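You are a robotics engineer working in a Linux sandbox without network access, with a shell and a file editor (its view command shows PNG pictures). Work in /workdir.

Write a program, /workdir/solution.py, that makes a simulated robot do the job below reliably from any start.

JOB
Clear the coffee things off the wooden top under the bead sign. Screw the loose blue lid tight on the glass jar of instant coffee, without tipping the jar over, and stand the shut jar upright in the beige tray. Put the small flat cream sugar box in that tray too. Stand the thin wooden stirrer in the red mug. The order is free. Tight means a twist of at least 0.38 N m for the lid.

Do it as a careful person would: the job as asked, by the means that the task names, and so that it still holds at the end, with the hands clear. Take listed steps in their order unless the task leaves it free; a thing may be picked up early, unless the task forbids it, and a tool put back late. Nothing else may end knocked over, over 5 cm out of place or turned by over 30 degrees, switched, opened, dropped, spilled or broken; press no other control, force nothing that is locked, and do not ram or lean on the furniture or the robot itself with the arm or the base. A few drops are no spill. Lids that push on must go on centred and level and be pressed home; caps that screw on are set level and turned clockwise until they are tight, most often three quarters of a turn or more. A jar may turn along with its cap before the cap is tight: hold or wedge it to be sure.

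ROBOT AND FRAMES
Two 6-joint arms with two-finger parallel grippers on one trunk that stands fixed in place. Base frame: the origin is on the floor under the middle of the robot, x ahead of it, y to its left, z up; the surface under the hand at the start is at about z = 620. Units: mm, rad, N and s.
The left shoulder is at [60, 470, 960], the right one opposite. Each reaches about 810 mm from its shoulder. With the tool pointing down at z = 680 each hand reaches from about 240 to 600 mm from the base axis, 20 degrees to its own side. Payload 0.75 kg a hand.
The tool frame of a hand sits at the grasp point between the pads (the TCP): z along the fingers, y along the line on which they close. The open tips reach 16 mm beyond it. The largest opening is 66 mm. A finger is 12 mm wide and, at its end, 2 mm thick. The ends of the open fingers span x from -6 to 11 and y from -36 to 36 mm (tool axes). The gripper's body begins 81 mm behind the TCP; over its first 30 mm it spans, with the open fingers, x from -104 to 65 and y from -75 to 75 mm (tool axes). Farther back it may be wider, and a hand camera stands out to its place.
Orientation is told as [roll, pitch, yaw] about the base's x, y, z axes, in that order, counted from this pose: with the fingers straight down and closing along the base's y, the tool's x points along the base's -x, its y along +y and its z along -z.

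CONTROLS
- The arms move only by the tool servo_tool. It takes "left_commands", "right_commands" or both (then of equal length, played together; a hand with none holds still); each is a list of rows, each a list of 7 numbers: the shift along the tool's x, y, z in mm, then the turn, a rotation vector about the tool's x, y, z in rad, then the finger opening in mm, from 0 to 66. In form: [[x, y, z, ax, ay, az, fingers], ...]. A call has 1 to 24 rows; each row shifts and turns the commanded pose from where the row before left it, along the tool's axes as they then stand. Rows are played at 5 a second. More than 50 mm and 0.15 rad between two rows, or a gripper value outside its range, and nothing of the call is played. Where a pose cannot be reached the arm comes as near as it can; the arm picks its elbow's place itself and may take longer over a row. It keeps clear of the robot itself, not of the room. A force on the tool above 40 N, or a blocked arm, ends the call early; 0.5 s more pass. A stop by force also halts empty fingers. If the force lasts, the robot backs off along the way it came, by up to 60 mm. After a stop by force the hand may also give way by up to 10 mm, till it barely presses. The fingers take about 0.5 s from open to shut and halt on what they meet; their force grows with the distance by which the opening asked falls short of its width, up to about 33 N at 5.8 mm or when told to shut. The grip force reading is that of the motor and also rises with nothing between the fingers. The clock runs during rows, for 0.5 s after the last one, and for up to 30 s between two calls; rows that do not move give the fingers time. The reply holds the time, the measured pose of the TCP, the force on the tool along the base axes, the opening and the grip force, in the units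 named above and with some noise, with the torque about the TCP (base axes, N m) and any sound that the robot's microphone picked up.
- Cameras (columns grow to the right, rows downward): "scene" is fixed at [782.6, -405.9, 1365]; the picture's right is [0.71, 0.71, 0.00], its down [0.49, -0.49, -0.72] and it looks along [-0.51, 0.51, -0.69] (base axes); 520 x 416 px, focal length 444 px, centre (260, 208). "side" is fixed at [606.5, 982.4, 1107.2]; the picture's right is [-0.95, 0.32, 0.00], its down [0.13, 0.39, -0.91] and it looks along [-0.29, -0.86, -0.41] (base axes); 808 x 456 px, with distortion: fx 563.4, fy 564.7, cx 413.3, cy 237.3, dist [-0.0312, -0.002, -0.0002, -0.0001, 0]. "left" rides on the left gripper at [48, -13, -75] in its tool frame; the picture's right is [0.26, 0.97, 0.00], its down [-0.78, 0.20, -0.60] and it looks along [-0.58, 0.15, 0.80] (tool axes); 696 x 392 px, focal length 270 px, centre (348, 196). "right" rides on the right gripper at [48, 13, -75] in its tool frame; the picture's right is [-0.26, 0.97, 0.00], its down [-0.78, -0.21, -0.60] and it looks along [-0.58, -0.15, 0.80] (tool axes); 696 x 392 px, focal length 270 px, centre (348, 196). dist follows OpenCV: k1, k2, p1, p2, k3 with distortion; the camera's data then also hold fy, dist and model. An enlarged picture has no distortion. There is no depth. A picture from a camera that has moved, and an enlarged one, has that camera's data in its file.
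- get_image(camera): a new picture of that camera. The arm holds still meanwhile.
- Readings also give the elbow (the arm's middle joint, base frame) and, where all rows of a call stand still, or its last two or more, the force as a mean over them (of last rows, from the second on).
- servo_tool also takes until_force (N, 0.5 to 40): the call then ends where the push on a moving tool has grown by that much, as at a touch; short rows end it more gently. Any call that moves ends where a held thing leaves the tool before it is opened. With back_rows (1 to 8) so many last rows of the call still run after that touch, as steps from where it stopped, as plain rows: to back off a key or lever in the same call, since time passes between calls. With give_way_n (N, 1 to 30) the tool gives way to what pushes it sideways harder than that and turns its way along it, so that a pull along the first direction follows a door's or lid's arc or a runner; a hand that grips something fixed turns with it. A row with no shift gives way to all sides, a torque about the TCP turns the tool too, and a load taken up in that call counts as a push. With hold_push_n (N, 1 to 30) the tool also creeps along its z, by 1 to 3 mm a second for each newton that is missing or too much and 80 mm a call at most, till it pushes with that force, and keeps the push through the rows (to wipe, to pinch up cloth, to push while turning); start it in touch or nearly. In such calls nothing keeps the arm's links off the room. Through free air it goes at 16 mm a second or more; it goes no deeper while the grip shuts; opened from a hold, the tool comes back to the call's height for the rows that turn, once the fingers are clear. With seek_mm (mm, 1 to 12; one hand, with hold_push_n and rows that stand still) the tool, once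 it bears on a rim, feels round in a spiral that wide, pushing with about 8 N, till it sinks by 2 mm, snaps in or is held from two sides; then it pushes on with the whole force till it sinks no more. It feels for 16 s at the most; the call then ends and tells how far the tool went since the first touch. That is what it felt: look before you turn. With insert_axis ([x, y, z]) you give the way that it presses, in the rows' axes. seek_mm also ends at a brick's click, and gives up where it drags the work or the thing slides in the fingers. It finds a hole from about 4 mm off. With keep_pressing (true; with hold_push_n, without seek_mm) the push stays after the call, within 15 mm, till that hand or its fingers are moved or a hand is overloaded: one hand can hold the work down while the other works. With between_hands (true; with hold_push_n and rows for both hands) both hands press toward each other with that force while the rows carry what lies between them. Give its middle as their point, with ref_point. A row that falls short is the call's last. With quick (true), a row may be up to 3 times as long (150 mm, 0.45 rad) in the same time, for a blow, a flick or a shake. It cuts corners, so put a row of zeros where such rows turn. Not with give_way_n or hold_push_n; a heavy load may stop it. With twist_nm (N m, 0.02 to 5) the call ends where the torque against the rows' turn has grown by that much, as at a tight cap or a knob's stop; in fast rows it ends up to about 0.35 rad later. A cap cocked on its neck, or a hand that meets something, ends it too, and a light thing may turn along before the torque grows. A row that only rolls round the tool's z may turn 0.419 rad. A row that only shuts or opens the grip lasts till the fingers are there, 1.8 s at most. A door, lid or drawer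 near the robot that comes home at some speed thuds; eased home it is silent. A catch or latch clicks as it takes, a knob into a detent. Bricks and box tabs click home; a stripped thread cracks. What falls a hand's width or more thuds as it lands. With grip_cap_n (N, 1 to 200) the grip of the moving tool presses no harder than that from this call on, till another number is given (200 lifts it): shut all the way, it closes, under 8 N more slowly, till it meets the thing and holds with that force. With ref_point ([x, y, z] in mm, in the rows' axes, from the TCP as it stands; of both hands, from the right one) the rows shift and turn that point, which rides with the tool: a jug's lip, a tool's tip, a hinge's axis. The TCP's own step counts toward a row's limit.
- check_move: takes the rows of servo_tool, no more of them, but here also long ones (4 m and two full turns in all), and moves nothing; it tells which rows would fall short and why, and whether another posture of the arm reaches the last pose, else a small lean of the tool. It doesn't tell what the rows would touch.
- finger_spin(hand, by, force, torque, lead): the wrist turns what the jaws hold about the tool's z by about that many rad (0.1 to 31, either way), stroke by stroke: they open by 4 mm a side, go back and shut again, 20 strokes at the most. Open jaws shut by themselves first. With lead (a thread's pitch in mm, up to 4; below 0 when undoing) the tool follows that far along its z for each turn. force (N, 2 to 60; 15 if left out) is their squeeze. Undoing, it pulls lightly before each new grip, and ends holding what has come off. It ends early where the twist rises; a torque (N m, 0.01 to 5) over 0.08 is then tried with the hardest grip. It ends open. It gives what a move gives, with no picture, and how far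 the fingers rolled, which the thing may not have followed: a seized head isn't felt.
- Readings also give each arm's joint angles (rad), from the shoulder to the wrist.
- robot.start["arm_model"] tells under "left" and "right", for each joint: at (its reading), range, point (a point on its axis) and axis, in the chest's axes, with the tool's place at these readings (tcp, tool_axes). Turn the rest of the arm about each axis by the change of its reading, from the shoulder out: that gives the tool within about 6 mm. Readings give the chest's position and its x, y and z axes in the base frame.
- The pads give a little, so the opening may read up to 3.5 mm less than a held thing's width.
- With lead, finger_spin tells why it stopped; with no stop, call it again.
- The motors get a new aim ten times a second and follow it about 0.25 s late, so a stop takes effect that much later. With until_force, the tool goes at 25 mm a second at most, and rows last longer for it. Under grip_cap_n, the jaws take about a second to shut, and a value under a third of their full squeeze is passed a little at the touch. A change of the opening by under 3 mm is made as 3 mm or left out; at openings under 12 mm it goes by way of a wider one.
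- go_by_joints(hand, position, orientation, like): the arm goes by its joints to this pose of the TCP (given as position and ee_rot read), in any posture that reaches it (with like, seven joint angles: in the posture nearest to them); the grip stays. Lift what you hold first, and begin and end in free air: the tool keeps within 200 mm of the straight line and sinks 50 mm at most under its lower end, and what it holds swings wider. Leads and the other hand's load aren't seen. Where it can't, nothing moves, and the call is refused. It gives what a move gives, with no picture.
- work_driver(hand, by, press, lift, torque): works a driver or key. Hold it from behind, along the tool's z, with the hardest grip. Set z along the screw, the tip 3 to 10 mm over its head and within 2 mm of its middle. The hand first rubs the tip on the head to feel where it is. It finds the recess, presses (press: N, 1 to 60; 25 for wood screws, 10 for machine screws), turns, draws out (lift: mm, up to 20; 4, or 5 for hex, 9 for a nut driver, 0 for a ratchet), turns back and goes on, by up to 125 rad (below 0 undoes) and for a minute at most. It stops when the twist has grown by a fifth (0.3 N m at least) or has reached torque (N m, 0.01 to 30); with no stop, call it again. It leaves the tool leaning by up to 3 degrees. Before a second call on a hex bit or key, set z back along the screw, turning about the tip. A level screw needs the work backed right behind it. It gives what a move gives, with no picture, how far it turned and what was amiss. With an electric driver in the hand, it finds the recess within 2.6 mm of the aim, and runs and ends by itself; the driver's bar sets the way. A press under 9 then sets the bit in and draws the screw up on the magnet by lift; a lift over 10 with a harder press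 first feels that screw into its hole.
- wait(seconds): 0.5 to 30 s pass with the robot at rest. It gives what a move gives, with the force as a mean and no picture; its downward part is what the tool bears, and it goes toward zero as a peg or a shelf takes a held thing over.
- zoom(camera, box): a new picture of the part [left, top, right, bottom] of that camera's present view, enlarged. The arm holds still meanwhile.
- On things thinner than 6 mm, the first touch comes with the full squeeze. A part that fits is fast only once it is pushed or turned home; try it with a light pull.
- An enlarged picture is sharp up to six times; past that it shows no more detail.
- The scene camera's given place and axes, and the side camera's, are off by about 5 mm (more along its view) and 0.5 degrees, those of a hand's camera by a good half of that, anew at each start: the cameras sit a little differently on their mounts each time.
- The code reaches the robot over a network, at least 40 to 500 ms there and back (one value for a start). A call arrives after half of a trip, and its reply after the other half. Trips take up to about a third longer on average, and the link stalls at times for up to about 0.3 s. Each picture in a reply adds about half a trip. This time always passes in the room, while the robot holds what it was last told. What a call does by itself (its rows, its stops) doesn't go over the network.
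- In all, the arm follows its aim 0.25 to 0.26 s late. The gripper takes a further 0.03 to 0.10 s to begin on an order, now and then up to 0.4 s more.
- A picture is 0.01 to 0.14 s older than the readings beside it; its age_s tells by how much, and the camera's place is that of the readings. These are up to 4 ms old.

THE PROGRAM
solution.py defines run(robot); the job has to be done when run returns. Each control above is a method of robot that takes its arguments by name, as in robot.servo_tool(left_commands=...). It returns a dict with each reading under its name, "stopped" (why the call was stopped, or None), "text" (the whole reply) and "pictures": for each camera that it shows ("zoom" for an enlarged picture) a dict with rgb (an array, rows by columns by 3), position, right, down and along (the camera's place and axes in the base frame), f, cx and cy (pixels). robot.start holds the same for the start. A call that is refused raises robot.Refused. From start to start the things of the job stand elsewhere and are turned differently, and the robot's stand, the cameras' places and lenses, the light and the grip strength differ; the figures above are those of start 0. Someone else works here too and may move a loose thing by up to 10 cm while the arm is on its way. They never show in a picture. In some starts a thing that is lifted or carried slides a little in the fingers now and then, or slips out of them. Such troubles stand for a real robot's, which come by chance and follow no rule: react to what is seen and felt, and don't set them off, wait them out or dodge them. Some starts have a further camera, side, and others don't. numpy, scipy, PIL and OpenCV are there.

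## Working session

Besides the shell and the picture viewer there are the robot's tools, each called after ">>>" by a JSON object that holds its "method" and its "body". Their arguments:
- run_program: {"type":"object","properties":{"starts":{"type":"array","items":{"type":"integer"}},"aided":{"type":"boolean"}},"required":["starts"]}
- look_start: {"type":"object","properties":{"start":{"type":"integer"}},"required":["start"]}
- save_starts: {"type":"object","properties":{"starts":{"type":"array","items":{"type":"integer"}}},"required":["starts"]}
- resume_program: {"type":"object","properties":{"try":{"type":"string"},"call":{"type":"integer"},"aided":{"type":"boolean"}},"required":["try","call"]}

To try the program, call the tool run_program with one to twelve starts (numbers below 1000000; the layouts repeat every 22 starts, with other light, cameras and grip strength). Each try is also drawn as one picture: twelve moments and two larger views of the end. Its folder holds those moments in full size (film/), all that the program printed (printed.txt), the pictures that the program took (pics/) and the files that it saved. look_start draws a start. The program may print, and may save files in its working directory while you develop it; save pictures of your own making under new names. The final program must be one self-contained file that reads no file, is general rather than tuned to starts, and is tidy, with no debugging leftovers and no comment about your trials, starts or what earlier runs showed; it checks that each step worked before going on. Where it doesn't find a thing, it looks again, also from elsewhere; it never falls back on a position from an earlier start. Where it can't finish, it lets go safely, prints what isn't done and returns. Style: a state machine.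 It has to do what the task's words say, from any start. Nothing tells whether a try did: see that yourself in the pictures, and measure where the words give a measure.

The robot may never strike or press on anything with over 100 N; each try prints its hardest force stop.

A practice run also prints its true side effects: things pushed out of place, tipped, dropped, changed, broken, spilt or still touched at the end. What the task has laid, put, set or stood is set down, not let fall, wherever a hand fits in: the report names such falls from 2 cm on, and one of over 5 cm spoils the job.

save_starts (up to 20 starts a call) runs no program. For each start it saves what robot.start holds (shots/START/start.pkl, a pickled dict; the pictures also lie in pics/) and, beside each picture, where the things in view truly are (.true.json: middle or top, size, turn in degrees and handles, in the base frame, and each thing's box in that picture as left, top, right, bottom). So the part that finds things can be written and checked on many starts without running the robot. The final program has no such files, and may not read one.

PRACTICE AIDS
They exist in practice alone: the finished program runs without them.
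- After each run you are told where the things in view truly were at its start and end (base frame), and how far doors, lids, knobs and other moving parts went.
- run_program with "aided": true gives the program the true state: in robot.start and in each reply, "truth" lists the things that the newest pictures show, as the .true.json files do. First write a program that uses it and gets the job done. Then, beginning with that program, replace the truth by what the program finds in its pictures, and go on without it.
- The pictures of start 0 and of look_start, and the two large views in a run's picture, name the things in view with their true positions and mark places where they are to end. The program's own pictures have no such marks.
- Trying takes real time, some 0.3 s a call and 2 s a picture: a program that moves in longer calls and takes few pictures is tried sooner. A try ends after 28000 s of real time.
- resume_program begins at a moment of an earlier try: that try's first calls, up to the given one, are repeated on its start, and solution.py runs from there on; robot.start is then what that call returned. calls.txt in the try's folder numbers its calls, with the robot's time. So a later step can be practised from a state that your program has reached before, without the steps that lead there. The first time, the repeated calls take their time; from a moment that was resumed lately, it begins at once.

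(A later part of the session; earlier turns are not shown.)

>>> {"method": "run_program", "body": {"starts": [44,45,47,48,49,50,51,52,53,54,55,59]}}

```text
start 44: the program ran to its end; ended at 996 s after 775 calls; force stops 0; side effects: none; picture: runs/050_start44/film.png
truly, at the start (base frame, mm): coffee jar middle [256.0, 176.0, 701.0], turned 21.0 degrees; wooden stirrer middle [470.0, -134.0, 622.0], turned -174.0 degrees; staff mug0 top [362.0, -33.0, 626.0], turned -2.0 degrees; finished work tray top [361.0, 405.0, 622.0], turned -40.0 degrees; sugar box middle [619.0, 189.0, 626.0], turned -34.0 degrees; mug middle [381.0, -34.0, 668.0], turned -2.0 degrees; lid middle [310.0, 60.0, 633.0], turned -90.0 degrees; finished work tray middle [361.0, 405.0, 640.0], turned -40.0 degrees
truly, at the end (base frame, mm): coffee jar middle [315.0, 441.0, 705.0], turned 50.0 degrees; wooden stirrer middle [470.0, -134.0, 622.0], turned -174.0 degrees; staff mug0 top [362.0, -33.0, 626.0], turned -2.0 degrees; finished work tray top [361.0, 405.0, 622.0], turned -40.0 degrees; sugar box middle [398.0, 347.0, 630.0], turned -83.0 degrees; lid middle [315.0, 441.0, 778.0], turned 124.0 degrees; finished work tray middle [361.0, 405.0, 640.0], turned -40.0 degrees; mug middle [381.0, -34.0, 668.0], turned -2.0 degrees
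truly, parts that move: top right small parts cabinet drawer slides from 0 (shut) to 125 (open) mm: 0 at the start, 0 to 0 on the way, 0 at the end; top third small parts cabinet drawer slides from 0 (shut) to 125 (open) mm: 0 at the start, 0 to 0 on the way, 0 at the end; second top left small parts cabinet drawer slides from 0 (shut) to 125 (open) mm: 0 at the start, 0 to 0 on the way, 0 at the end; second right small parts cabinet drawer slides from 0 (shut) to 125 (open) mm: 0 at the start, 0 to 0 on the way, 0 at the end; top plan chest drawer slides from 0 (shut) to 613 (open) mm: 0 at the start, 0 to 0 on the way, 0 at the end; second top third small parts cabinet drawer slides from 0 (shut) to 125 (open) mm: 0 at the start, 0 to 0 on the way, 0 at the end; second top right small parts cabinet drawer slides from 0 (shut) to 125 (open) mm: 0 at the start, 0 to 0 on the way, 0 at the end; top second small parts cabinet drawer slides from 0 (shut) to 125 (open) mm: 0 at the start, 0 to 0 on the way, 0 at the end
Setback: the left arm was stopped: stopped in row 6 (left hand): the held thing left the tool; the commanded pose is now the measured one.
Setback: the stirrer is not where it was expected.
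Setback: the stirrer is not where it was expected.
Setback: the stirrer is not where it was expected.
Setback: the stirrer is not where it was expected.
Setback: the stirrer is not where it was expected.
Setback: the stirrer is not where it was expected.
Setback: the stirrer is not where it was expected.
Setback: the stirrer is not where it was expected.
Setback: the stirrer is not where it was expected.
Setback: the stirrer is not where it was expected.
Setback: the stirrer is not where it was expected.
Setback: the stirrer is not where it was expected.
Not done: stand the stirrer in the mug.

start 45: the program ran to its end; ended at 889 s after 630 calls; force stops 0; side effects: none; picture: runs/050_start45/film.png
truly, at the start (base frame, mm): coffee jar middle [311.0, 96.0, 701.0], turned -14.0 degrees; wooden stirrer middle [384.0, -304.0, 622.0], turned -149.0 degrees; staff mug0 top [543.0, -69.0, 626.0], turned 9.0 degrees; finished work tray top [365.0, 383.0, 622.0], turned -51.0 degrees; sugar box middle [445.0, -9.0, 626.0], turned 93.0 degrees; lid middle [310.0, -40.0, 633.0], turned -90.0 degrees; mug middle [561.0, -66.0, 668.0], turned 9.0 degrees; finished work tray middle [365.0, 383.0, 640.0], turned -51.0 degrees
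truly, at the end (base frame, mm): coffee jar middle [328.0, 429.0, 705.0], turned -86.0 degrees; wooden stirrer middle [573.0, -67.0, 690.0], turned -158.0 degrees; staff mug0 top [548.0, -73.0, 626.0], turned 11.0 degrees; finished work tray top [365.0, 383.0, 622.0], turned -51.0 degrees; sugar box middle [400.0, 341.0, 630.0], turned 96.0 degrees; lid middle [328.0, 429.0, 778.0], turned 39.0 degrees; finished work tray middle [365.0, 383.0, 640.0], turned -51.0 degrees
truly, parts that move: top third small parts cabinet drawer slides from 0 (shut) to 125 (open) mm: 0 at the start, 0 to 0 on the way, 0 at the end; top right small parts cabinet drawer slides from 0 (shut) to 125 (open) mm: 0 at the start, 0 to 0 on the way, 0 at the end; top second small parts cabinet drawer slides from 0 (shut) to 125 (open) mm: 0 at the start, 0 to 0 on the way, 0 at the end; top left small parts cabinet drawer slides from 0 (shut) to 125 (open) mm: 0 at the start, 0 to 0 on the way, 0 at the end; second top right small parts cabinet drawer slides from 0 (shut) to 125 (open) mm: 0 at the start, 0 to 0 on the way, 0 at the end; second top third small parts cabinet drawer slides from 0 (shut) to 125 (open) mm: 0 at the start, 0 to 0 on the way, 0 at the end; capsule machine crank turns from 0 (shut) to 1110 (open) degrees: 0 at the start, 0 to 0 on the way, 0 at the end; top plan chest drawer slides from 0 (shut) to 613 (open) mm: 0 at the start, 0 to 0 on the way, 0 at the end
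Setback: the left arm was stopped: stopped in row 4 (left hand): the held thing left the tool; the commanded pose is now the measured one.
Setback: the left arm was stopped: stopped in row 7 (left hand): the held thing left the tool; the commanded pose is now the measured one.
Setback: the right arm was stopped: stopped in row 5 (right hand): the held thing left the tool; the commanded pose is now the measured one.
The job is done.

start 47: the program ran to its end; ended at 752 s after 447 calls; force stops 0; side effects: none; picture: runs/050_start47/film.png
truly, at the start (base frame, mm): coffee jar middle [301.0, 68.0, 701.0], turned 172.0 degrees; wooden stirrer middle [320.0, -324.0, 622.0], turned 104.0 degrees; staff mug0 top [596.0, -153.0, 626.0], turned -156.0 degrees; finished work tray top [515.0, 318.0, 622.0], turned -60.0 degrees; sugar box middle [411.0, 107.0, 626.0], turned 85.0 degrees; lid middle [310.0, -40.0, 633.0], turned -90.0 degrees; finished work tray middle [515.0, 318.0, 640.0], turned -60.0 degrees; mug middle [579.0, -161.0, 668.0], turned -156.0 degrees; round bead middle [787.0, 167.0, 860.0], turned 165.0 degrees; round bead middle [787.0, 133.0, 860.0], turned -71.0 degrees; star charm middle [787.0, 229.0, 853.0], turned -88.0 degrees; star charm middle [785.0, 265.0, 853.0], turned 148.0 degrees; top plan chest drawer middle [509.0, 80.0, 532.0], slid to 0.0 (shut 0.0, open 613.0); star charm middle [786.0, 169.0, 780.0], turned 97.0 degrees; star charm middle [785.0, 132.0, 780.0], turned -139.0 degrees; letter R bead middle [787.0, 28.0, 859.0], turned -98.0 degrees
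truly, at the end (base frame, mm): coffee jar middle [486.0, 365.0, 705.0], turned -158.0 degrees; wooden stirrer middle [614.0, -144.0, 689.0], turned 39.0 degrees; staff mug0 top [596.0, -153.0, 626.0], turned -156.0 degrees; finished work tray top [515.0, 318.0, 622.0], turned -60.0 degrees; sugar box middle [546.0, 270.0, 630.0], turned -112.0 degrees; lid middle [486.0, 365.0, 777.0], turned 141.0 degrees; capsule machine crank middle [580.0, -630.0, 901.0], turned to 0.0 degrees (shut 0.0, open 1110.0); hopper capsule middle [649.0, -570.0, 1065.0], turned -91.0 degrees; finished work tray middle [515.0, 318.0, 640.0], turned -60.0 degrees; mug middle [579.0, -161.0, 668.0], turned -156.0 degrees; hopper capsule middle [649.0, -620.0, 1065.0], turned -90.0 degrees; hopper capsule middle [674.0, -595.0, 1100.0], turned -90.0 degrees
truly, parts that move: top plan chest drawer slides from 0 (shut) to 613 (open) mm: 0 at the start, 0 to 0 on the way, 0 at the end; top third small parts cabinet drawer slides from 0 (shut) to 125 (open) mm: 0 at the start, 0 to 0 on the way, 0 at the end; top right small parts cabinet drawer slides from 0 (shut) to 125 (open) mm: 0 at the start, 0 to 0 on the way, 0 at the end; top second small parts cabinet drawer slides from 0 (shut) to 125 (open) mm: 0 at the start, 0 to 0 on the way, 0 at the end; second top third small parts cabinet drawer slides from 0 (shut) to 125 (open) mm: 0 at the start, 0 to 0 on the way, 0 at the end; second top second small parts cabinet drawer slides from 0 (shut) to 125 (open) mm: 0 at the start, 0 to 0 on the way, 0 at the end; second second third small parts cabinet drawer slides from 0 (shut) to 125 (open) mm: 0 at the start, 0 to 0 on the way, 0 at the end; second second second small parts cabinet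 drawer slides from 0 (shut) to 125 (open) mm: 0 at the start, 0 to 0 on the way, 0 at the end
Setback: the sugar box is not where it was expected.
The job is done.

start 48: the program ran to its end; ended at 651 s after 478 calls; force stops 0; side effects: none; picture: runs/050_start48/film.png
truly, at the start (base frame, mm): coffee jar middle [343.0, 34.0, 701.0], turned 71.0 degrees; wooden stirrer middle [373.0, -408.0, 622.0], turned 46.0 degrees; staff mug0 top [592.0, -178.0, 626.0], turned 38.0 degrees; finished work tray top [418.0, 325.0, 622.0], turned 40.0 degrees; sugar box middle [488.0, -57.0, 626.0], turned 15.0 degrees; lid middle [310.0, -140.0, 633.0], turned -90.0 degrees; mug middle [607.0, -167.0, 668.0], turned 38.0 degrees; finished work tray middle [418.0, 325.0, 640.0], turned 40.0 degrees; star charm middle [787.0, 129.0, 853.0], turned -88.0 degrees; round bead middle [787.0, 67.0, 860.0], turned 165.0 degrees; star charm middle [785.0, 165.0, 853.0], turned 148.0 degrees; round bead middle [787.0, 33.0, 860.0], turned -71.0 degrees; letter M bead middle [786.0, -169.0, 786.0], turned -98.0 degrees; letter L bead middle [786.0, -106.0, 786.0], turned -62.0 degrees; button middle [787.0, 227.0, 853.0], turned -105.0 degrees; top plan chest drawer middle [509.0, -20.0, 532.0], slid to 0.0 (shut 0.0, open 613.0)
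truly, at the end (base frame, mm): coffee jar middle [456.0, 361.0, 705.0], turned 97.0 degrees; wooden stirrer middle [599.0, -177.0, 680.0], turned 24.0 degrees; staff mug0 top [592.0, -178.0, 626.0], turned 38.0 degrees; finished work tray top [418.0, 325.0, 622.0], turned 40.0 degrees; sugar box middle [375.0, 287.0, 630.0], turned 83.0 degrees; lid middle [456.0, 361.0, 777.0], turned 173.0 degrees; finished work tray middle [418.0, 325.0, 640.0], turned 40.0 degrees; mug middle [607.0, -167.0, 668.0], turned 38.0 degrees
truly, parts that move: top plan chest drawer slides from 0 (shut) to 613 (open) mm: 0 at the start, 0 to 0 on the way, 0 at the end; top third small parts cabinet drawer slides from 0 (shut) to 125 (open) mm: 0 at the start, 0 to 0 on the way, 0 at the end; top left small parts cabinet drawer slides from 0 (shut) to 125 (open) mm: 0 at the start, 0 to 0 on the way, 0 at the end; second second small parts cabinet drawer slides from 0 (shut) to 125 (open) mm: 0 at the start, 0 to 0 on the way, 0 at the end; second third small parts cabinet drawer slides from 0 (shut) to 125 (open) mm: 0 at the start, 0 to 0 on the way, 0 at the end; second left small parts cabinet drawer slides from 0 (shut) to 125 (open) mm: 0 at the start, 0 to 0 on the way, 0 at the end; second top second small parts cabinet drawer slides from 0 (shut) to 125 (open) mm: 0 at the start, 0 to 0 on the way, 0 at the end; second top left small parts cabinet drawer slides from 0 (shut) to 125 (open) mm: 0 at the start, 0 to 0 on the way, 0 at the end
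Setback: the sugar box is not where it was expected.
The job is done.

start 49: the program ran to its end; ended at 502 s after 398 calls; force stops 0; side effects: none; picture: runs/050_start49/film.png
truly, at the start (base frame, mm): coffee jar middle [264.0, 69.0, 701.0], turned -71.0 degrees; wooden stirrer middle [283.0, -276.0, 622.0], turned -175.0 degrees; staff mug0 top [449.0, -234.0, 626.0], turned -150.0 degrees; finished work tray top [544.0, 359.0, 622.0], turned 80.0 degrees; sugar box middle [506.0, 61.0, 626.0], turned -153.0 degrees; lid middle [310.0, -40.0, 633.0], turned -90.0 degrees; mug middle [433.0, -243.0, 668.0], turned -150.0 degrees; round bead middle [787.0, 167.0, 860.0], turned 165.0 degrees; star charm middle [787.0, 229.0, 853.0], turned -88.0 degrees; star charm middle [785.0, 265.0, 853.0], turned 148.0 degrees; round bead middle [787.0, 133.0, 860.0], turned -71.0 degrees; button middle [787.0, 327.0, 853.0], turned -105.0 degrees; finished work tray middle [544.0, 359.0, 640.0], turned 80.0 degrees
truly, at the end (base frame, mm): coffee jar middle [556.0, 413.0, 705.0], turned -12.0 degrees; wooden stirrer middle [454.0, -228.0, 680.0], turned -171.0 degrees; staff mug0 top [447.0, -231.0, 626.0], turned -159.0 degrees; finished work tray top [545.0, 359.0, 622.0], turned 80.0 degrees; sugar box middle [539.0, 305.0, 630.0], turned -153.0 degrees; lid middle [556.0, 413.0, 777.0], turned 61.0 degrees; mug middle [430.0, -238.0, 668.0], turned -159.0 degrees; capsule machine crank middle [580.0, -630.0, 901.0], turned to 0.0 degrees (shut 0.0, open 1110.0); finished work tray middle [545.0, 359.0, 640.0], turned 80.0 degrees
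truly, parts that move: top third small parts cabinet drawer slides from 0 (shut) to 125 (open) mm: 0 at the start, 0 to 0 on the way, 0 at the end; top right small parts cabinet drawer slides from 0 (shut) to 125 (open) mm: 0 at the start, 0 to 0 on the way, 0 at the end; top second small parts cabinet drawer slides from 0 (shut) to 125 (open) mm: 0 at the start, 0 to 0 on the way, 0 at the end; second top second small parts cabinet drawer slides from 0 (shut) to 125 (open) mm: 0 at the start, 0 to 0 on the way, 0 at the end; second second second small parts cabinet drawer slides from 0 (shut) to 125 (open) mm: 0 at the start, 0 to 0 on the way, 0 at the end; capsule machine crank turns from 0 (shut) to 1110 (open) degrees: 0 at the start, 0 to 0 on the way, 0 at the end; top left small parts cabinet drawer slides from 0 (shut) to 125 (open) mm: 0 at the start, 0 to 0 on the way, 0 at the end; second second right small parts cabinet drawer slides from 0 (shut) to 125 (open) mm: 0 at the start, 0 to 0 on the way, 0 at the end
The job is done.

start 50: the program ran to its end; ended at 1000 s after 811 calls; force stops 1, the hardest at 40 N; side effects: none; picture: runs/050_start50/film.png
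truly, at the start (base frame, mm): coffee jar middle [373.0, 69.0, 701.0], turned 120.0 degrees; wooden stirrer middle [443.0, -253.0, 622.0], turned -151.0 degrees; staff mug0 top [523.0, -54.0, 626.0], turned -56.0 degrees; finished work tray top [461.0, 395.0, 622.0], turned -115.0 degrees; sugar box middle [485.0, 128.0, 626.0], turned 1.0 degrees; lid middle [310.0, -40.0, 633.0], turned -90.0 degrees; mug middle [533.0, -70.0, 668.0], turned -56.0 degrees; finished work tray middle [461.0, 395.0, 640.0], turned -115.0 degrees; star charm middle [785.0, 265.0, 853.0], turned 148.0 degrees; button middle [787.0, 327.0, 853.0], turned -105.0 degrees; star charm middle [787.0, 229.0, 853.0], turned -88.0 degrees; button middle [787.0, 361.0, 853.0], turned 131.0 degrees; round bead middle [787.0, 167.0, 860.0], turned 165.0 degrees; round bead middle [787.0, 424.0, 860.0], turned -122.0 degrees; round bead middle [787.0, 133.0, 860.0], turned -71.0 degrees; round bead middle [787.0, 327.0, 787.0], turned -173.0 degrees
truly, at the end (base frame, mm): coffee jar middle [383.0, 116.0, 701.0], turned 123.0 degrees; wooden stirrer middle [537.0, -39.0, 689.0], turned -137.0 degrees; staff mug0 top [523.0, -54.0, 626.0], turned -56.0 degrees; finished work tray top [461.0, 395.0, 622.0], turned -115.0 degrees; sugar box middle [438.0, 346.0, 630.0], turned -66.0 degrees; finished work tray middle [461.0, 395.0, 640.0], turned -115.0 degrees; capsule machine crank middle [580.0, -630.0, 901.0], turned to 0.0 degrees (shut 0.0, open 1110.0); hopper capsule middle [649.0, -570.0, 1065.0], turned -91.0 degrees; mug middle [533.0, -70.0, 668.0], turned -56.0 degrees; hopper capsule middle [700.0, -570.0, 1065.0], turned -90.0 degrees
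truly, parts that move: top third small parts cabinet drawer slides from 0 (shut) to 125 (open) mm: 0 at the start, 0 to 0 on the way, 0 at the end; top plan chest drawer slides from 0 (shut) to 613 (open) mm: 0 at the start, 0 to 0 on the way, 0 at the end; second top second small parts cabinet drawer slides from 0 (shut) to 125 (open) mm: 0 at the start, 0 to 0 on the way, 0 at the end; second top third small parts cabinet drawer slides from 0 (shut) to 125 (open) mm: 0 at the start, 0 to 0 on the way, 0 at the end; second second second small parts cabinet drawer slides from 0 (shut) to 125 (open) mm: 0 at the start, 0 to 0 on the way, 0 at the end; second second third small parts cabinet drawer slides from 0 (shut) to 125 (open) mm: 0 at the start, 0 to 0 on the way, 0 at the end; capsule machine crank turns from 0 (shut) to 1110 (open) degrees: 0 at the start, 0 to 0 on the way, 0 at the end; top second small parts cabinet drawer slides from 0 (shut) to 125 (open) mm: 0 at the start, 0 to 0 on the way, 0 at the end
Setback: the sugar box is not where it was expected.
Setback: the right arm was stopped: stopped in row 3 (right hand): the force on the tool passed its limit at 40 N (the readings are from after the stop); the commanded pose is now the measured one.
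Setback: the lid did not go over the neck.
Setback: the lid did not go over the neck.
Setback: the lid did not go over the neck.
Setback: the lid did not go over the neck.
Setback: the lid did not go over the neck.
Not done: screw the lid tight; stand the jar in the tray.

start 51: the program ran to its end; ended at 488 s after 392 calls; force stops 0; side effects: none; picture: runs/050_start51/film.png
truly, at the start (base frame, mm): coffee jar middle [359.0, 121.0, 701.0], turned -57.0 degrees; wooden stirrer middle [363.0, -198.0, 622.0], turned -90.0 degrees; staff mug0 top [487.0, -182.0, 626.0], turned 106.0 degrees; finished work tray top [455.0, 340.0, 622.0], turned 85.0 degrees; sugar box middle [559.0, 120.0, 626.0], turned 110.0 degrees; finished work tray middle [455.0, 340.0, 640.0], turned 85.0 degrees; lid middle [360.0, 10.0, 633.0], turned -90.0 degrees; mug middle [482.0, -164.0, 668.0], turned 106.0 degrees; round bead middle [837.0, 183.0, 860.0], turned -71.0 degrees; button middle [837.0, 280.0, 780.0], turned -156.0 degrees; button middle [837.0, 314.0, 780.0], turned 80.0 degrees; star charm middle [836.0, 219.0, 780.0], turned 97.0 degrees; star charm middle [835.0, 182.0, 780.0], turned -139.0 degrees; round bead middle [837.0, 377.0, 787.0], turned -173.0 degrees; top plan chest drawer middle [559.0, 130.0, 532.0], slid to 0.0 (shut 0.0, open 613.0); round bead middle [837.0, 411.0, 787.0], turned 63.0 degrees
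truly, at the end (base frame, mm): coffee jar middle [458.0, 396.0, 705.0], turned -32.0 degrees; wooden stirrer middle [506.0, -169.0, 688.0], turned -140.0 degrees; staff mug0 top [487.0, -182.0, 626.0], turned 106.0 degrees; finished work tray top [455.0, 340.0, 622.0], turned 85.0 degrees; sugar box middle [455.0, 272.0, 630.0], turned 104.0 degrees; lid middle [458.0, 396.0, 778.0], turned -163.0 degrees; mug middle [482.0, -164.0, 668.0], turned 106.0 degrees; finished work tray middle [455.0, 340.0, 640.0], turned 85.0 degrees; capsule machine crank middle [630.0, -580.0, 901.0], turned to 0.0 degrees (shut 0.0, open 1110.0); hopper capsule middle [699.0, -520.0, 1065.0], turned -91.0 degrees; hopper capsule middle [699.0, -570.0, 1065.0], turned -90.0 degrees
truly, parts that move: top plan chest drawer slides from 0 (shut) to 613 (open) mm: 0 at the start, 0 to 0 on the way, 0 at the end; top right small parts cabinet drawer slides from 0 (shut) to 125 (open) mm: 0 at the start, 0 to 0 on the way, 0 at the end; top third small parts cabinet drawer slides from 0 (shut) to 125 (open) mm: 0 at the start, 0 to 0 on the way, 0 at the end; second top third small parts cabinet drawer slides from 0 (shut) to 125 (open) mm: 0 at the start, 0 to 0 on the way, 0 at the end; capsule machine crank turns from 0 (shut) to 1110 (open) degrees: 0 at the start, 0 to 0 on the way, 0 at the end; top second small parts cabinet drawer slides from 0 (shut) to 125 (open) mm: 0 at the start, 0 to 0 on the way, 0 at the end; second plan chest drawer slides from 0 (shut) to 613 (open) mm: -0 at the start, -0 to -0 on the way, -0 at the end; third plan chest drawer slides from 0 (shut) to 613 (open) mm: 0 at the start, 0 to 0 on the way, 0 at the end
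The job is done.

start 52: the program ran to its end; ended at 560 s after 392 calls; force stops 0; side effects: none; picture: runs/050_start52/film.png
truly, at the start (base frame, mm): coffee jar middle [335.0, 101.0, 701.0], turned 24.0 degrees; wooden stirrer middle [317.0, -241.0, 622.0], turned -18.0 degrees; staff mug0 top [443.0, -109.0, 626.0], turned -177.0 degrees; finished work tray top [363.0, 309.0, 622.0], turned -176.0 degrees; sugar box middle [606.0, 177.0, 626.0], turned 5.0 degrees; mug middle [424.0, -110.0, 668.0], turned -177.0 degrees; button middle [787.0, 361.0, 853.0], turned 131.0 degrees; button middle [787.0, 327.0, 853.0], turned -105.0 degrees; round bead middle [787.0, 424.0, 860.0], turned -122.0 degrees; lid middle [310.0, -40.0, 633.0], turned -90.0 degrees; star charm middle [785.0, 265.0, 853.0], turned 148.0 degrees; round bead middle [787.0, 458.0, 860.0], turned 114.0 degrees; star charm middle [787.0, 229.0, 853.0], turned -88.0 degrees; round bead middle [787.0, 361.0, 787.0], turned 63.0 degrees; round bead middle [787.0, 327.0, 787.0], turned -173.0 degrees; button middle [820.0, 361.0, 853.0], turned -74.0 degrees
truly, at the end (base frame, mm): coffee jar middle [287.0, 337.0, 705.0], turned 34.0 degrees; wooden stirrer middle [459.0, -98.0, 688.0], turned 35.0 degrees; staff mug0 top [443.0, -109.0, 626.0], turned -177.0 degrees; finished work tray top [360.0, 313.0, 622.0], turned -176.0 degrees; sugar box middle [348.0, 288.0, 630.0], turned -56.0 degrees; lid middle [287.0, 337.0, 777.0], turned 172.0 degrees; finished work tray middle [360.0, 313.0, 640.0], turned -176.0 degrees; capsule machine crank middle [580.0, -630.0, 901.0], turned to 0.0 degrees (shut 0.0, open 1110.0); mug middle [424.0, -110.0, 668.0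], turned -177.0 degrees; hopper capsule middle [649.0, -570.0, 1065.0], turned -91.0 degrees; hopper capsule middle [649.0, -620.0, 1065.0], turned -90.0 degrees
truly, parts that move: top third small parts cabinet drawer slides from 0 (shut) to 125 (open) mm: 0 at the start, 0 to 0 on the way, 0 at the end; top right small parts cabinet drawer slides from 0 (shut) to 125 (open) mm: 0 at the start, 0 to 0 on the way, 0 at the end; top plan chest drawer slides from 0 (shut) to 613 (open) mm: 0 at the start, 0 to 0 on the way, 0 at the end; second top second small parts cabinet drawer slides from 0 (shut) to 125 (open) mm: 0 at the start, 0 to 0 on the way, 0 at the end; second top third small parts cabinet drawer slides from 0 (shut) to 125 (open) mm: 0 at the start, 0 to 0 on the way, 0 at the end; capsule machine crank turns from 0 (shut) to 1110 (open) degrees: 0 at the start, 0 to 0 on the way, 0 at the end; top second small parts cabinet drawer slides from 0 (shut) to 125 (open) mm: 0 at the start, 0 to 0 on the way, 0 at the end; top left small parts cabinet drawer slides from 0 (shut) to 125 (open) mm: 0 at the start, 0 to 0 on the way, 0 at the end
The job is done.

start 53: the program ran to its end; ended at 580 s after 401 calls; force stops 0; side effects: none; picture: runs/050_start53/film.png
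truly, at the start (base frame, mm): coffee jar middle [465.0, 99.0, 701.0], turned -26.0 degrees; wooden stirrer middle [372.0, -286.0, 622.0], turned 78.0 degrees; staff mug0 top [506.0, -170.0, 626.0], turned 11.0 degrees; finished work tray top [393.0, 353.0, 622.0], turned 123.0 degrees; sugar box middle [446.0, 6.0, 626.0], turned 84.0 degrees; lid middle [310.0, -40.0, 633.0], turned -90.0 degrees; mug middle [524.0, -166.0, 668.0], turned 11.0 degrees; finished work tray middle [393.0, 353.0, 640.0], turned 123.0 degrees; round bead middle [787.0, 167.0, 860.0], turned 165.0 degrees; round bead middle [786.0, 134.0, 860.0], turned -71.0 degrees; star charm middle [787.0, 229.0, 853.0], turned -88.0 degrees; star charm middle [785.0, 265.0, 853.0], turned 148.0 degrees; letter R bead middle [786.0, 29.0, 859.0], turned -98.0 degrees; star charm middle [786.0, 169.0, 780.0], turned 97.0 degrees; button middle [786.0, 327.0, 853.0], turned -105.0 degrees; star charm middle [785.0, 133.0, 780.0], turned -139.0 degrees
truly, at the end (base frame, mm): coffee jar middle [363.0, 399.0, 705.0], turned -17.0 degrees; wooden stirrer middle [525.0, -160.0, 688.0], turned 31.0 degrees; staff mug0 top [506.0, -170.0, 626.0], turned 11.0 degrees; finished work tray top [393.0, 353.0, 622.0], turned 123.0 degrees; sugar box middle [428.0, 302.0, 630.0], turned -164.0 degrees; lid middle [363.0, 399.0, 778.0], turned 88.0 degrees; finished work tray middle [393.0, 353.0, 640.0], turned 123.0 degrees; mug middle [524.0, -166.0, 668.0], turned 11.0 degrees; capsule machine crank middle [580.0, -630.0, 901.0], turned to 0.0 degrees (shut 0.0, open 1110.0); hopper capsule middle [649.0, -569.0, 1065.0], turned -91.0 degrees; hopper capsule middle [649.0, -620.0, 1065.0], turned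 -90.0 degrees; hopper capsule middle [675.0, -595.0, 1100.0], turned -90.0 degrees
truly, parts that move: top third small parts cabinet drawer slides from 0 (shut) to 125 (open) mm: 0 at the start, 0 to 0 on the way, 0 at the end; top right small parts cabinet drawer slides from 0 (shut) to 125 (open) mm: 0 at the start, 0 to 0 on the way, 0 at the end; top second small parts cabinet drawer slides from 0 (shut) to 125 (open) mm: 0 at the start, 0 to 0 on the way, 0 at the end; second third small parts cabinet drawer slides from 0 (shut) to 125 (open) mm: 0 at the start, 0 to 0 on the way, 0 at the end; second top third small parts cabinet drawer slides from 0 (shut) to 125 (open) mm: 0 at the start, 0 to 0 on the way, 0 at the end; top plan chest drawer slides from 0 (shut) to 613 (open) mm: 0 at the start, 0 to 0 on the way, 0 at the end; capsule machine crank turns from 0 (shut) to 1110 (open) degrees: 0 at the start, 0 to 0 on the way, 0 at the end; top left small parts cabinet drawer slides from 0 (shut) to 125 (open) mm: 0 at the start, 0 to 0 on the way, 0 at the end
The job is done.

start 54: the program ran to its end; ended at 852 s after 520 calls; force stops 0; side effects: none; picture: runs/050_start54/film.png
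truly, at the start (base frame, mm): coffee jar middle [447.0, -24.0, 701.0], turned 7.0 degrees; wooden stirrer middle [393.0, -355.0, 622.0], turned -35.0 degrees; staff mug0 top [596.0, -254.0, 626.0], turned 30.0 degrees; finished work tray top [452.0, 247.0, 622.0], turned 126.0 degrees; sugar box middle [541.0, -117.0, 626.0], turned -107.0 degrees; lid middle [310.0, -140.0, 633.0], turned -90.0 degrees; mug middle [612.0, -245.0, 668.0], turned 30.0 degrees; finished work tray middle [452.0, 247.0, 640.0], turned 126.0 degrees; star charm middle [787.0, 129.0, 853.0], turned -88.0 degrees; letter S bead middle [786.0, -203.0, 859.0], turned -62.0 degrees; star charm middle [785.0, 165.0, 853.0], turned 148.0 degrees; letter T bead middle [786.0, -266.0, 859.0], turned -98.0 degrees; round bead middle [787.0, 67.0, 860.0], turned 165.0 degrees; letter S bead middle [786.0, -169.0, 859.0], turned -98.0 degrees; letter T bead middle [786.0, -300.0, 859.0], turned -62.0 degrees; round bead middle [787.0, 33.0, 860.0], turned -71.0 degrees
truly, at the end (base frame, mm): coffee jar middle [421.0, 305.0, 705.0], turned 22.0 degrees; wooden stirrer middle [617.0, -250.0, 688.0], turned -164.0 degrees; staff mug0 top [596.0, -254.0, 626.0], turned 30.0 degrees; finished work tray top [452.0, 247.0, 622.0], turned 126.0 degrees; sugar box middle [464.0, 200.0, 630.0], turned 144.0 degrees; lid middle [421.0, 305.0, 778.0], turned 77.0 degrees; finished work tray middle [452.0, 247.0, 640.0], turned 126.0 degrees; mug middle [612.0, -245.0, 668.0], turned 30.0 degrees
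truly, parts that move: top second small parts cabinet drawer slides from 0 (shut) to 125 (open) mm: 0 at the start, 0 to 0 on the way, 0 at the end; top third small parts cabinet drawer slides from 0 (shut) to 125 (open) mm: 0 at the start, 0 to 0 on the way, 0 at the end; top left small parts cabinet drawer slides from 0 (shut) to 125 (open) mm: 0 at the start, 0 to 0 on the way, 0 at the end; second second small parts cabinet drawer slides from 0 (shut) to 125 (open) mm: 0 at the start, 0 to 0 on the way, 0 at the end; second top second small parts cabinet drawer slides from 0 (shut) to 125 (open) mm: 0 at the start, 0 to 0 on the way, 0 at the end; top plan chest drawer slides from 0 (shut) to 613 (open) mm: 0 at the start, 0 to 0 on the way, 0 at the end; second top left small parts cabinet drawer slides from 0 (shut) to 125 (open) mm: 0 at the start, 0 to 0 on the way, 0 at the end; second left small parts cabinet drawer slides from 0 (shut) to 125 (open) mm: 0 at the start, 0 to 0 on the way, 0 at the end
Setback: the sugar box is not where it was expected.
Setback: the sugar box is not where it was expected.
The job is done.

start 55: the program ran to its end; ended at 638 s after 503 calls; force stops 0; side effects: none; picture: runs/050_start55/film.png
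truly, at the start (base frame, mm): coffee jar middle [355.0, -72.0, 701.0], turned 116.0 degrees; wooden stirrer middle [373.0, -272.0, 622.0], turned 23.0 degrees; staff mug0 top [543.0, -313.0, 626.0], turned -161.0 degrees; finished work tray top [499.0, 271.0, 622.0], turned 100.0 degrees; sugar box middle [593.0, -173.0, 626.0], turned 57.0 degrees; mug middle [525.0, -319.0, 668.0], turned -161.0 degrees; lid middle [360.0, -190.0, 633.0], turned -90.0 degrees; letter T bead middle [836.0, -315.0, 859.0], turned -98.0 degrees; letter T bead middle [836.0, -349.0, 859.0], turned -62.0 degrees; letter S bead middle [837.0, -252.0, 859.0], turned -62.0 degrees; letter S bead middle [836.0, -218.0, 859.0], turned -98.0 degrees; letter U bead middle [836.0, -412.0, 859.0], turned -98.0 degrees; letter U bead middle [836.0, -447.0, 859.0], turned -62.0 degrees; letter N bead middle [837.0, -316.0, 786.0], turned -98.0 degrees; letter R bead middle [836.0, -155.0, 859.0], turned -62.0 degrees; letter N bead middle [837.0, -349.0, 786.0], turned -62.0 degrees
truly, at the end (base frame, mm): coffee jar middle [492.0, 330.0, 705.0], turned 159.0 degrees; wooden stirrer middle [563.0, -324.0, 689.0], turned -23.0 degrees; staff mug0 top [543.0, -313.0, 626.0], turned -161.0 degrees; finished work tray top [499.0, 271.0, 622.0], turned 100.0 degrees; sugar box middle [511.0, 204.0, 630.0], turned -142.0 degrees; lid middle [492.0, 330.0, 778.0], turned 98.0 degrees; mug middle [525.0, -319.0, 668.0], turned -161.0 degrees; finished work tray middle [499.0, 271.0, 640.0], turned 100.0 degrees
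truly, parts that move: top second small parts cabinet drawer slides from 0 (shut) to 125 (open) mm: 0 at the start, 0 to 0 on the way, 0 at the end; top left small parts cabinet drawer slides from 0 (shut) to 125 (open) mm: 0 at the start, 0 to 0 on the way, 0 at the end; second top left small parts cabinet drawer slides from 0 (shut) to 125 (open) mm: 0 at the start, 0 to 0 on the way, 0 at the end; top plan chest drawer slides from 0 (shut) to 613 (open) mm: 0 at the start, 0 to 0 on the way, 0 at the end; second top third small parts cabinet drawer slides from 0 (shut) to 125 (open) mm: 0 at the start, 0 to 0 on the way, 0 at the end; second top second small parts cabinet drawer slides from 0 (shut) to 125 (open) mm: 0 at the start, 0 to 0 on the way, 0 at the end; second plan chest drawer slides from 0 (shut) to 613 (open) mm: -0 at the start, -0 to -0 on the way, -0 at the end; third plan chest drawer slides from 0 (shut) to 613 (open) mm: 0 at the start, 0 to 0 on the way, 0 at the end
Setback: the left arm was stopped: stopped in row 6 (left hand): the held thing left the tool; the commanded pose is now the measured one.
The job is done.

start 59: the program ran to its end; ended at 695 s after 455 calls; force stops 0; side effects: none; picture: runs/050_start59/film.png
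truly, at the start (base frame, mm): coffee jar middle [338.0, 171.0, 701.0], turned -80.0 degrees; wooden stirrer middle [304.0, -173.0, 622.0], turned -4.0 degrees; staff mug0 top [512.0, 64.0, 626.0], turned -155.0 degrees; finished work tray top [432.0, 394.0, 622.0], turned -137.0 degrees; sugar box middle [594.0, 161.0, 626.0], turned 112.0 degrees; lid middle [310.0, 60.0, 633.0], turned -90.0 degrees; mug middle [495.0, 56.0, 668.0], turned -155.0 degrees; finished work tray middle [432.0, 394.0, 640.0], turned -137.0 degrees
truly, at the end (base frame, mm): coffee jar middle [471.0, 433.0, 705.0], turned -51.0 degrees; wooden stirrer middle [523.0, 72.0, 691.0], turned 3.0 degrees; staff mug0 top [512.0, 64.0, 626.0], turned -155.0 degrees; finished work tray top [432.0, 394.0, 622.0], turned -137.0 degrees; sugar box middle [386.0, 346.0, 630.0], turned -88.0 degrees; lid middle [471.0, 433.0, 778.0], turned 156.0 degrees; capsule machine crank middle [580.0, -530.0, 901.0], turned to 0.0 degrees (shut 0.0, open 1110.0); finished work tray middle [432.0, 394.0, 640.0], turned -137.0 degrees; hopper capsule middle [649.0, -470.0, 1065.0], turned -91.0 degrees; hopper capsule middle [649.0, -520.0, 1065.0], turned -90.0 degrees; hopper capsule middle [674.0, -495.0, 1100.0], turned -90.0 degrees; hopper capsule middle [700.0, -470.0, 1065.0], turned -90.0 degrees; hopper capsule middle [649.0, -570.0, 1065.0], turned -89.0 degrees; hopper capsule middle [674.0, -545.0, 1100.0], turned -89.0 degrees; hopper capsule middle [649.0, -620.0, 1065.0], turned -91.0 degrees
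truly, parts that move: capsule machine crank turns from 0 (shut) to 1110 (open) degrees: 0 at the start, 0 to 0 on the way, 0 at the end; top right small parts cabinet drawer slides from 0 (shut) to 125 (open) mm: 0 at the start, 0 to 0 on the way, 0 at the end; top plan chest drawer slides from 0 (shut) to 613 (open) mm: 0 at the start, 0 to 0 on the way, 0 at the end; top third small parts cabinet drawer slides from 0 (shut) to 125 (open) mm: 0 at the start, 0 to 0 on the way, 0 at the end; top second small parts cabinet drawer slides from 0 (shut) to 125 (open) mm: 0 at the start, 0 to 0 on the way, 0 at the end; second plan chest drawer slides from 0 (shut) to 613 (open) mm: -0 at the start, -0 to -0 on the way, -0 at the end; second second small parts cabinet drawer slides from 0 (shut) to 125 (open) mm: 0 at the start, 0 to 0 on the way, 0 at the end; second right small parts cabinet drawer slides from 0 (shut) to 125 (open) mm: 0 at the start, 0 to 0 on the way, 0 at the end
Setback: the left arm was stopped: stopped in row 1 (left hand): the held thing left the tool; the commanded pose is now the measured one.
The job is done.
```

```bash
cd /workdir; ls runs | tail -15; cat runs/050_start44/printed.txt | head -40; echo ------; cat runs/050_start50/printed.txt | head -40; wc -l src/*.py
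```

```text
048_start20
048_start21
049_start14
050_start44
050_start45
050_start47
050_start48
050_start49
050_start50
050_start51
050_start52
050_start53
050_start54
050_start55
050_start59
Setback: the left arm was stopped: stopped in row 6 (left hand): the held thing left the tool; the commanded pose is now the measured one.
Setback: the stirrer is not where it was expected.
Setback: the stirrer is not where it was expected.
Setback: the stirrer is not where it was expected.
Setback: the stirrer is not where it was expected.
Setback: the stirrer is not where it was expected.
Setback: the stirrer is not where it was expected.
Setback: the stirrer is not where it was expected.
Setback: the stirrer is not where it was expected.
Setback: the stirrer is not where it was expected.
Setback: the stirrer is not where it was expected.
Setback: the stirrer is not where it was expected.
Setback: the stirrer is not where it was expected.
Not done: stand the stirrer in the mug.
------
Setback: the sugar box is not where it was expected.
Setback: the right arm was stopped: stopped in row 3 (right hand): the force on the tool passed its limit at 40 N (the readings are from after the stop); the commanded pose is now the measured one.
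Setback: the lid did not go over the neck.
Setback: the lid did not go over the neck.
Setback: the lid did not go over the neck.
Setback: the lid did not go over the neck.
Setback: the lid did not go over the neck.
Not done: screw the lid tight; stand the jar in the tray.
  342 src/10_base.py
  171 src/20_camera.py
  325 src/30_things.py
  284 src/40_plans.py
  269 src/50_skills.py
  160 src/60_job.py
 1551 total
```

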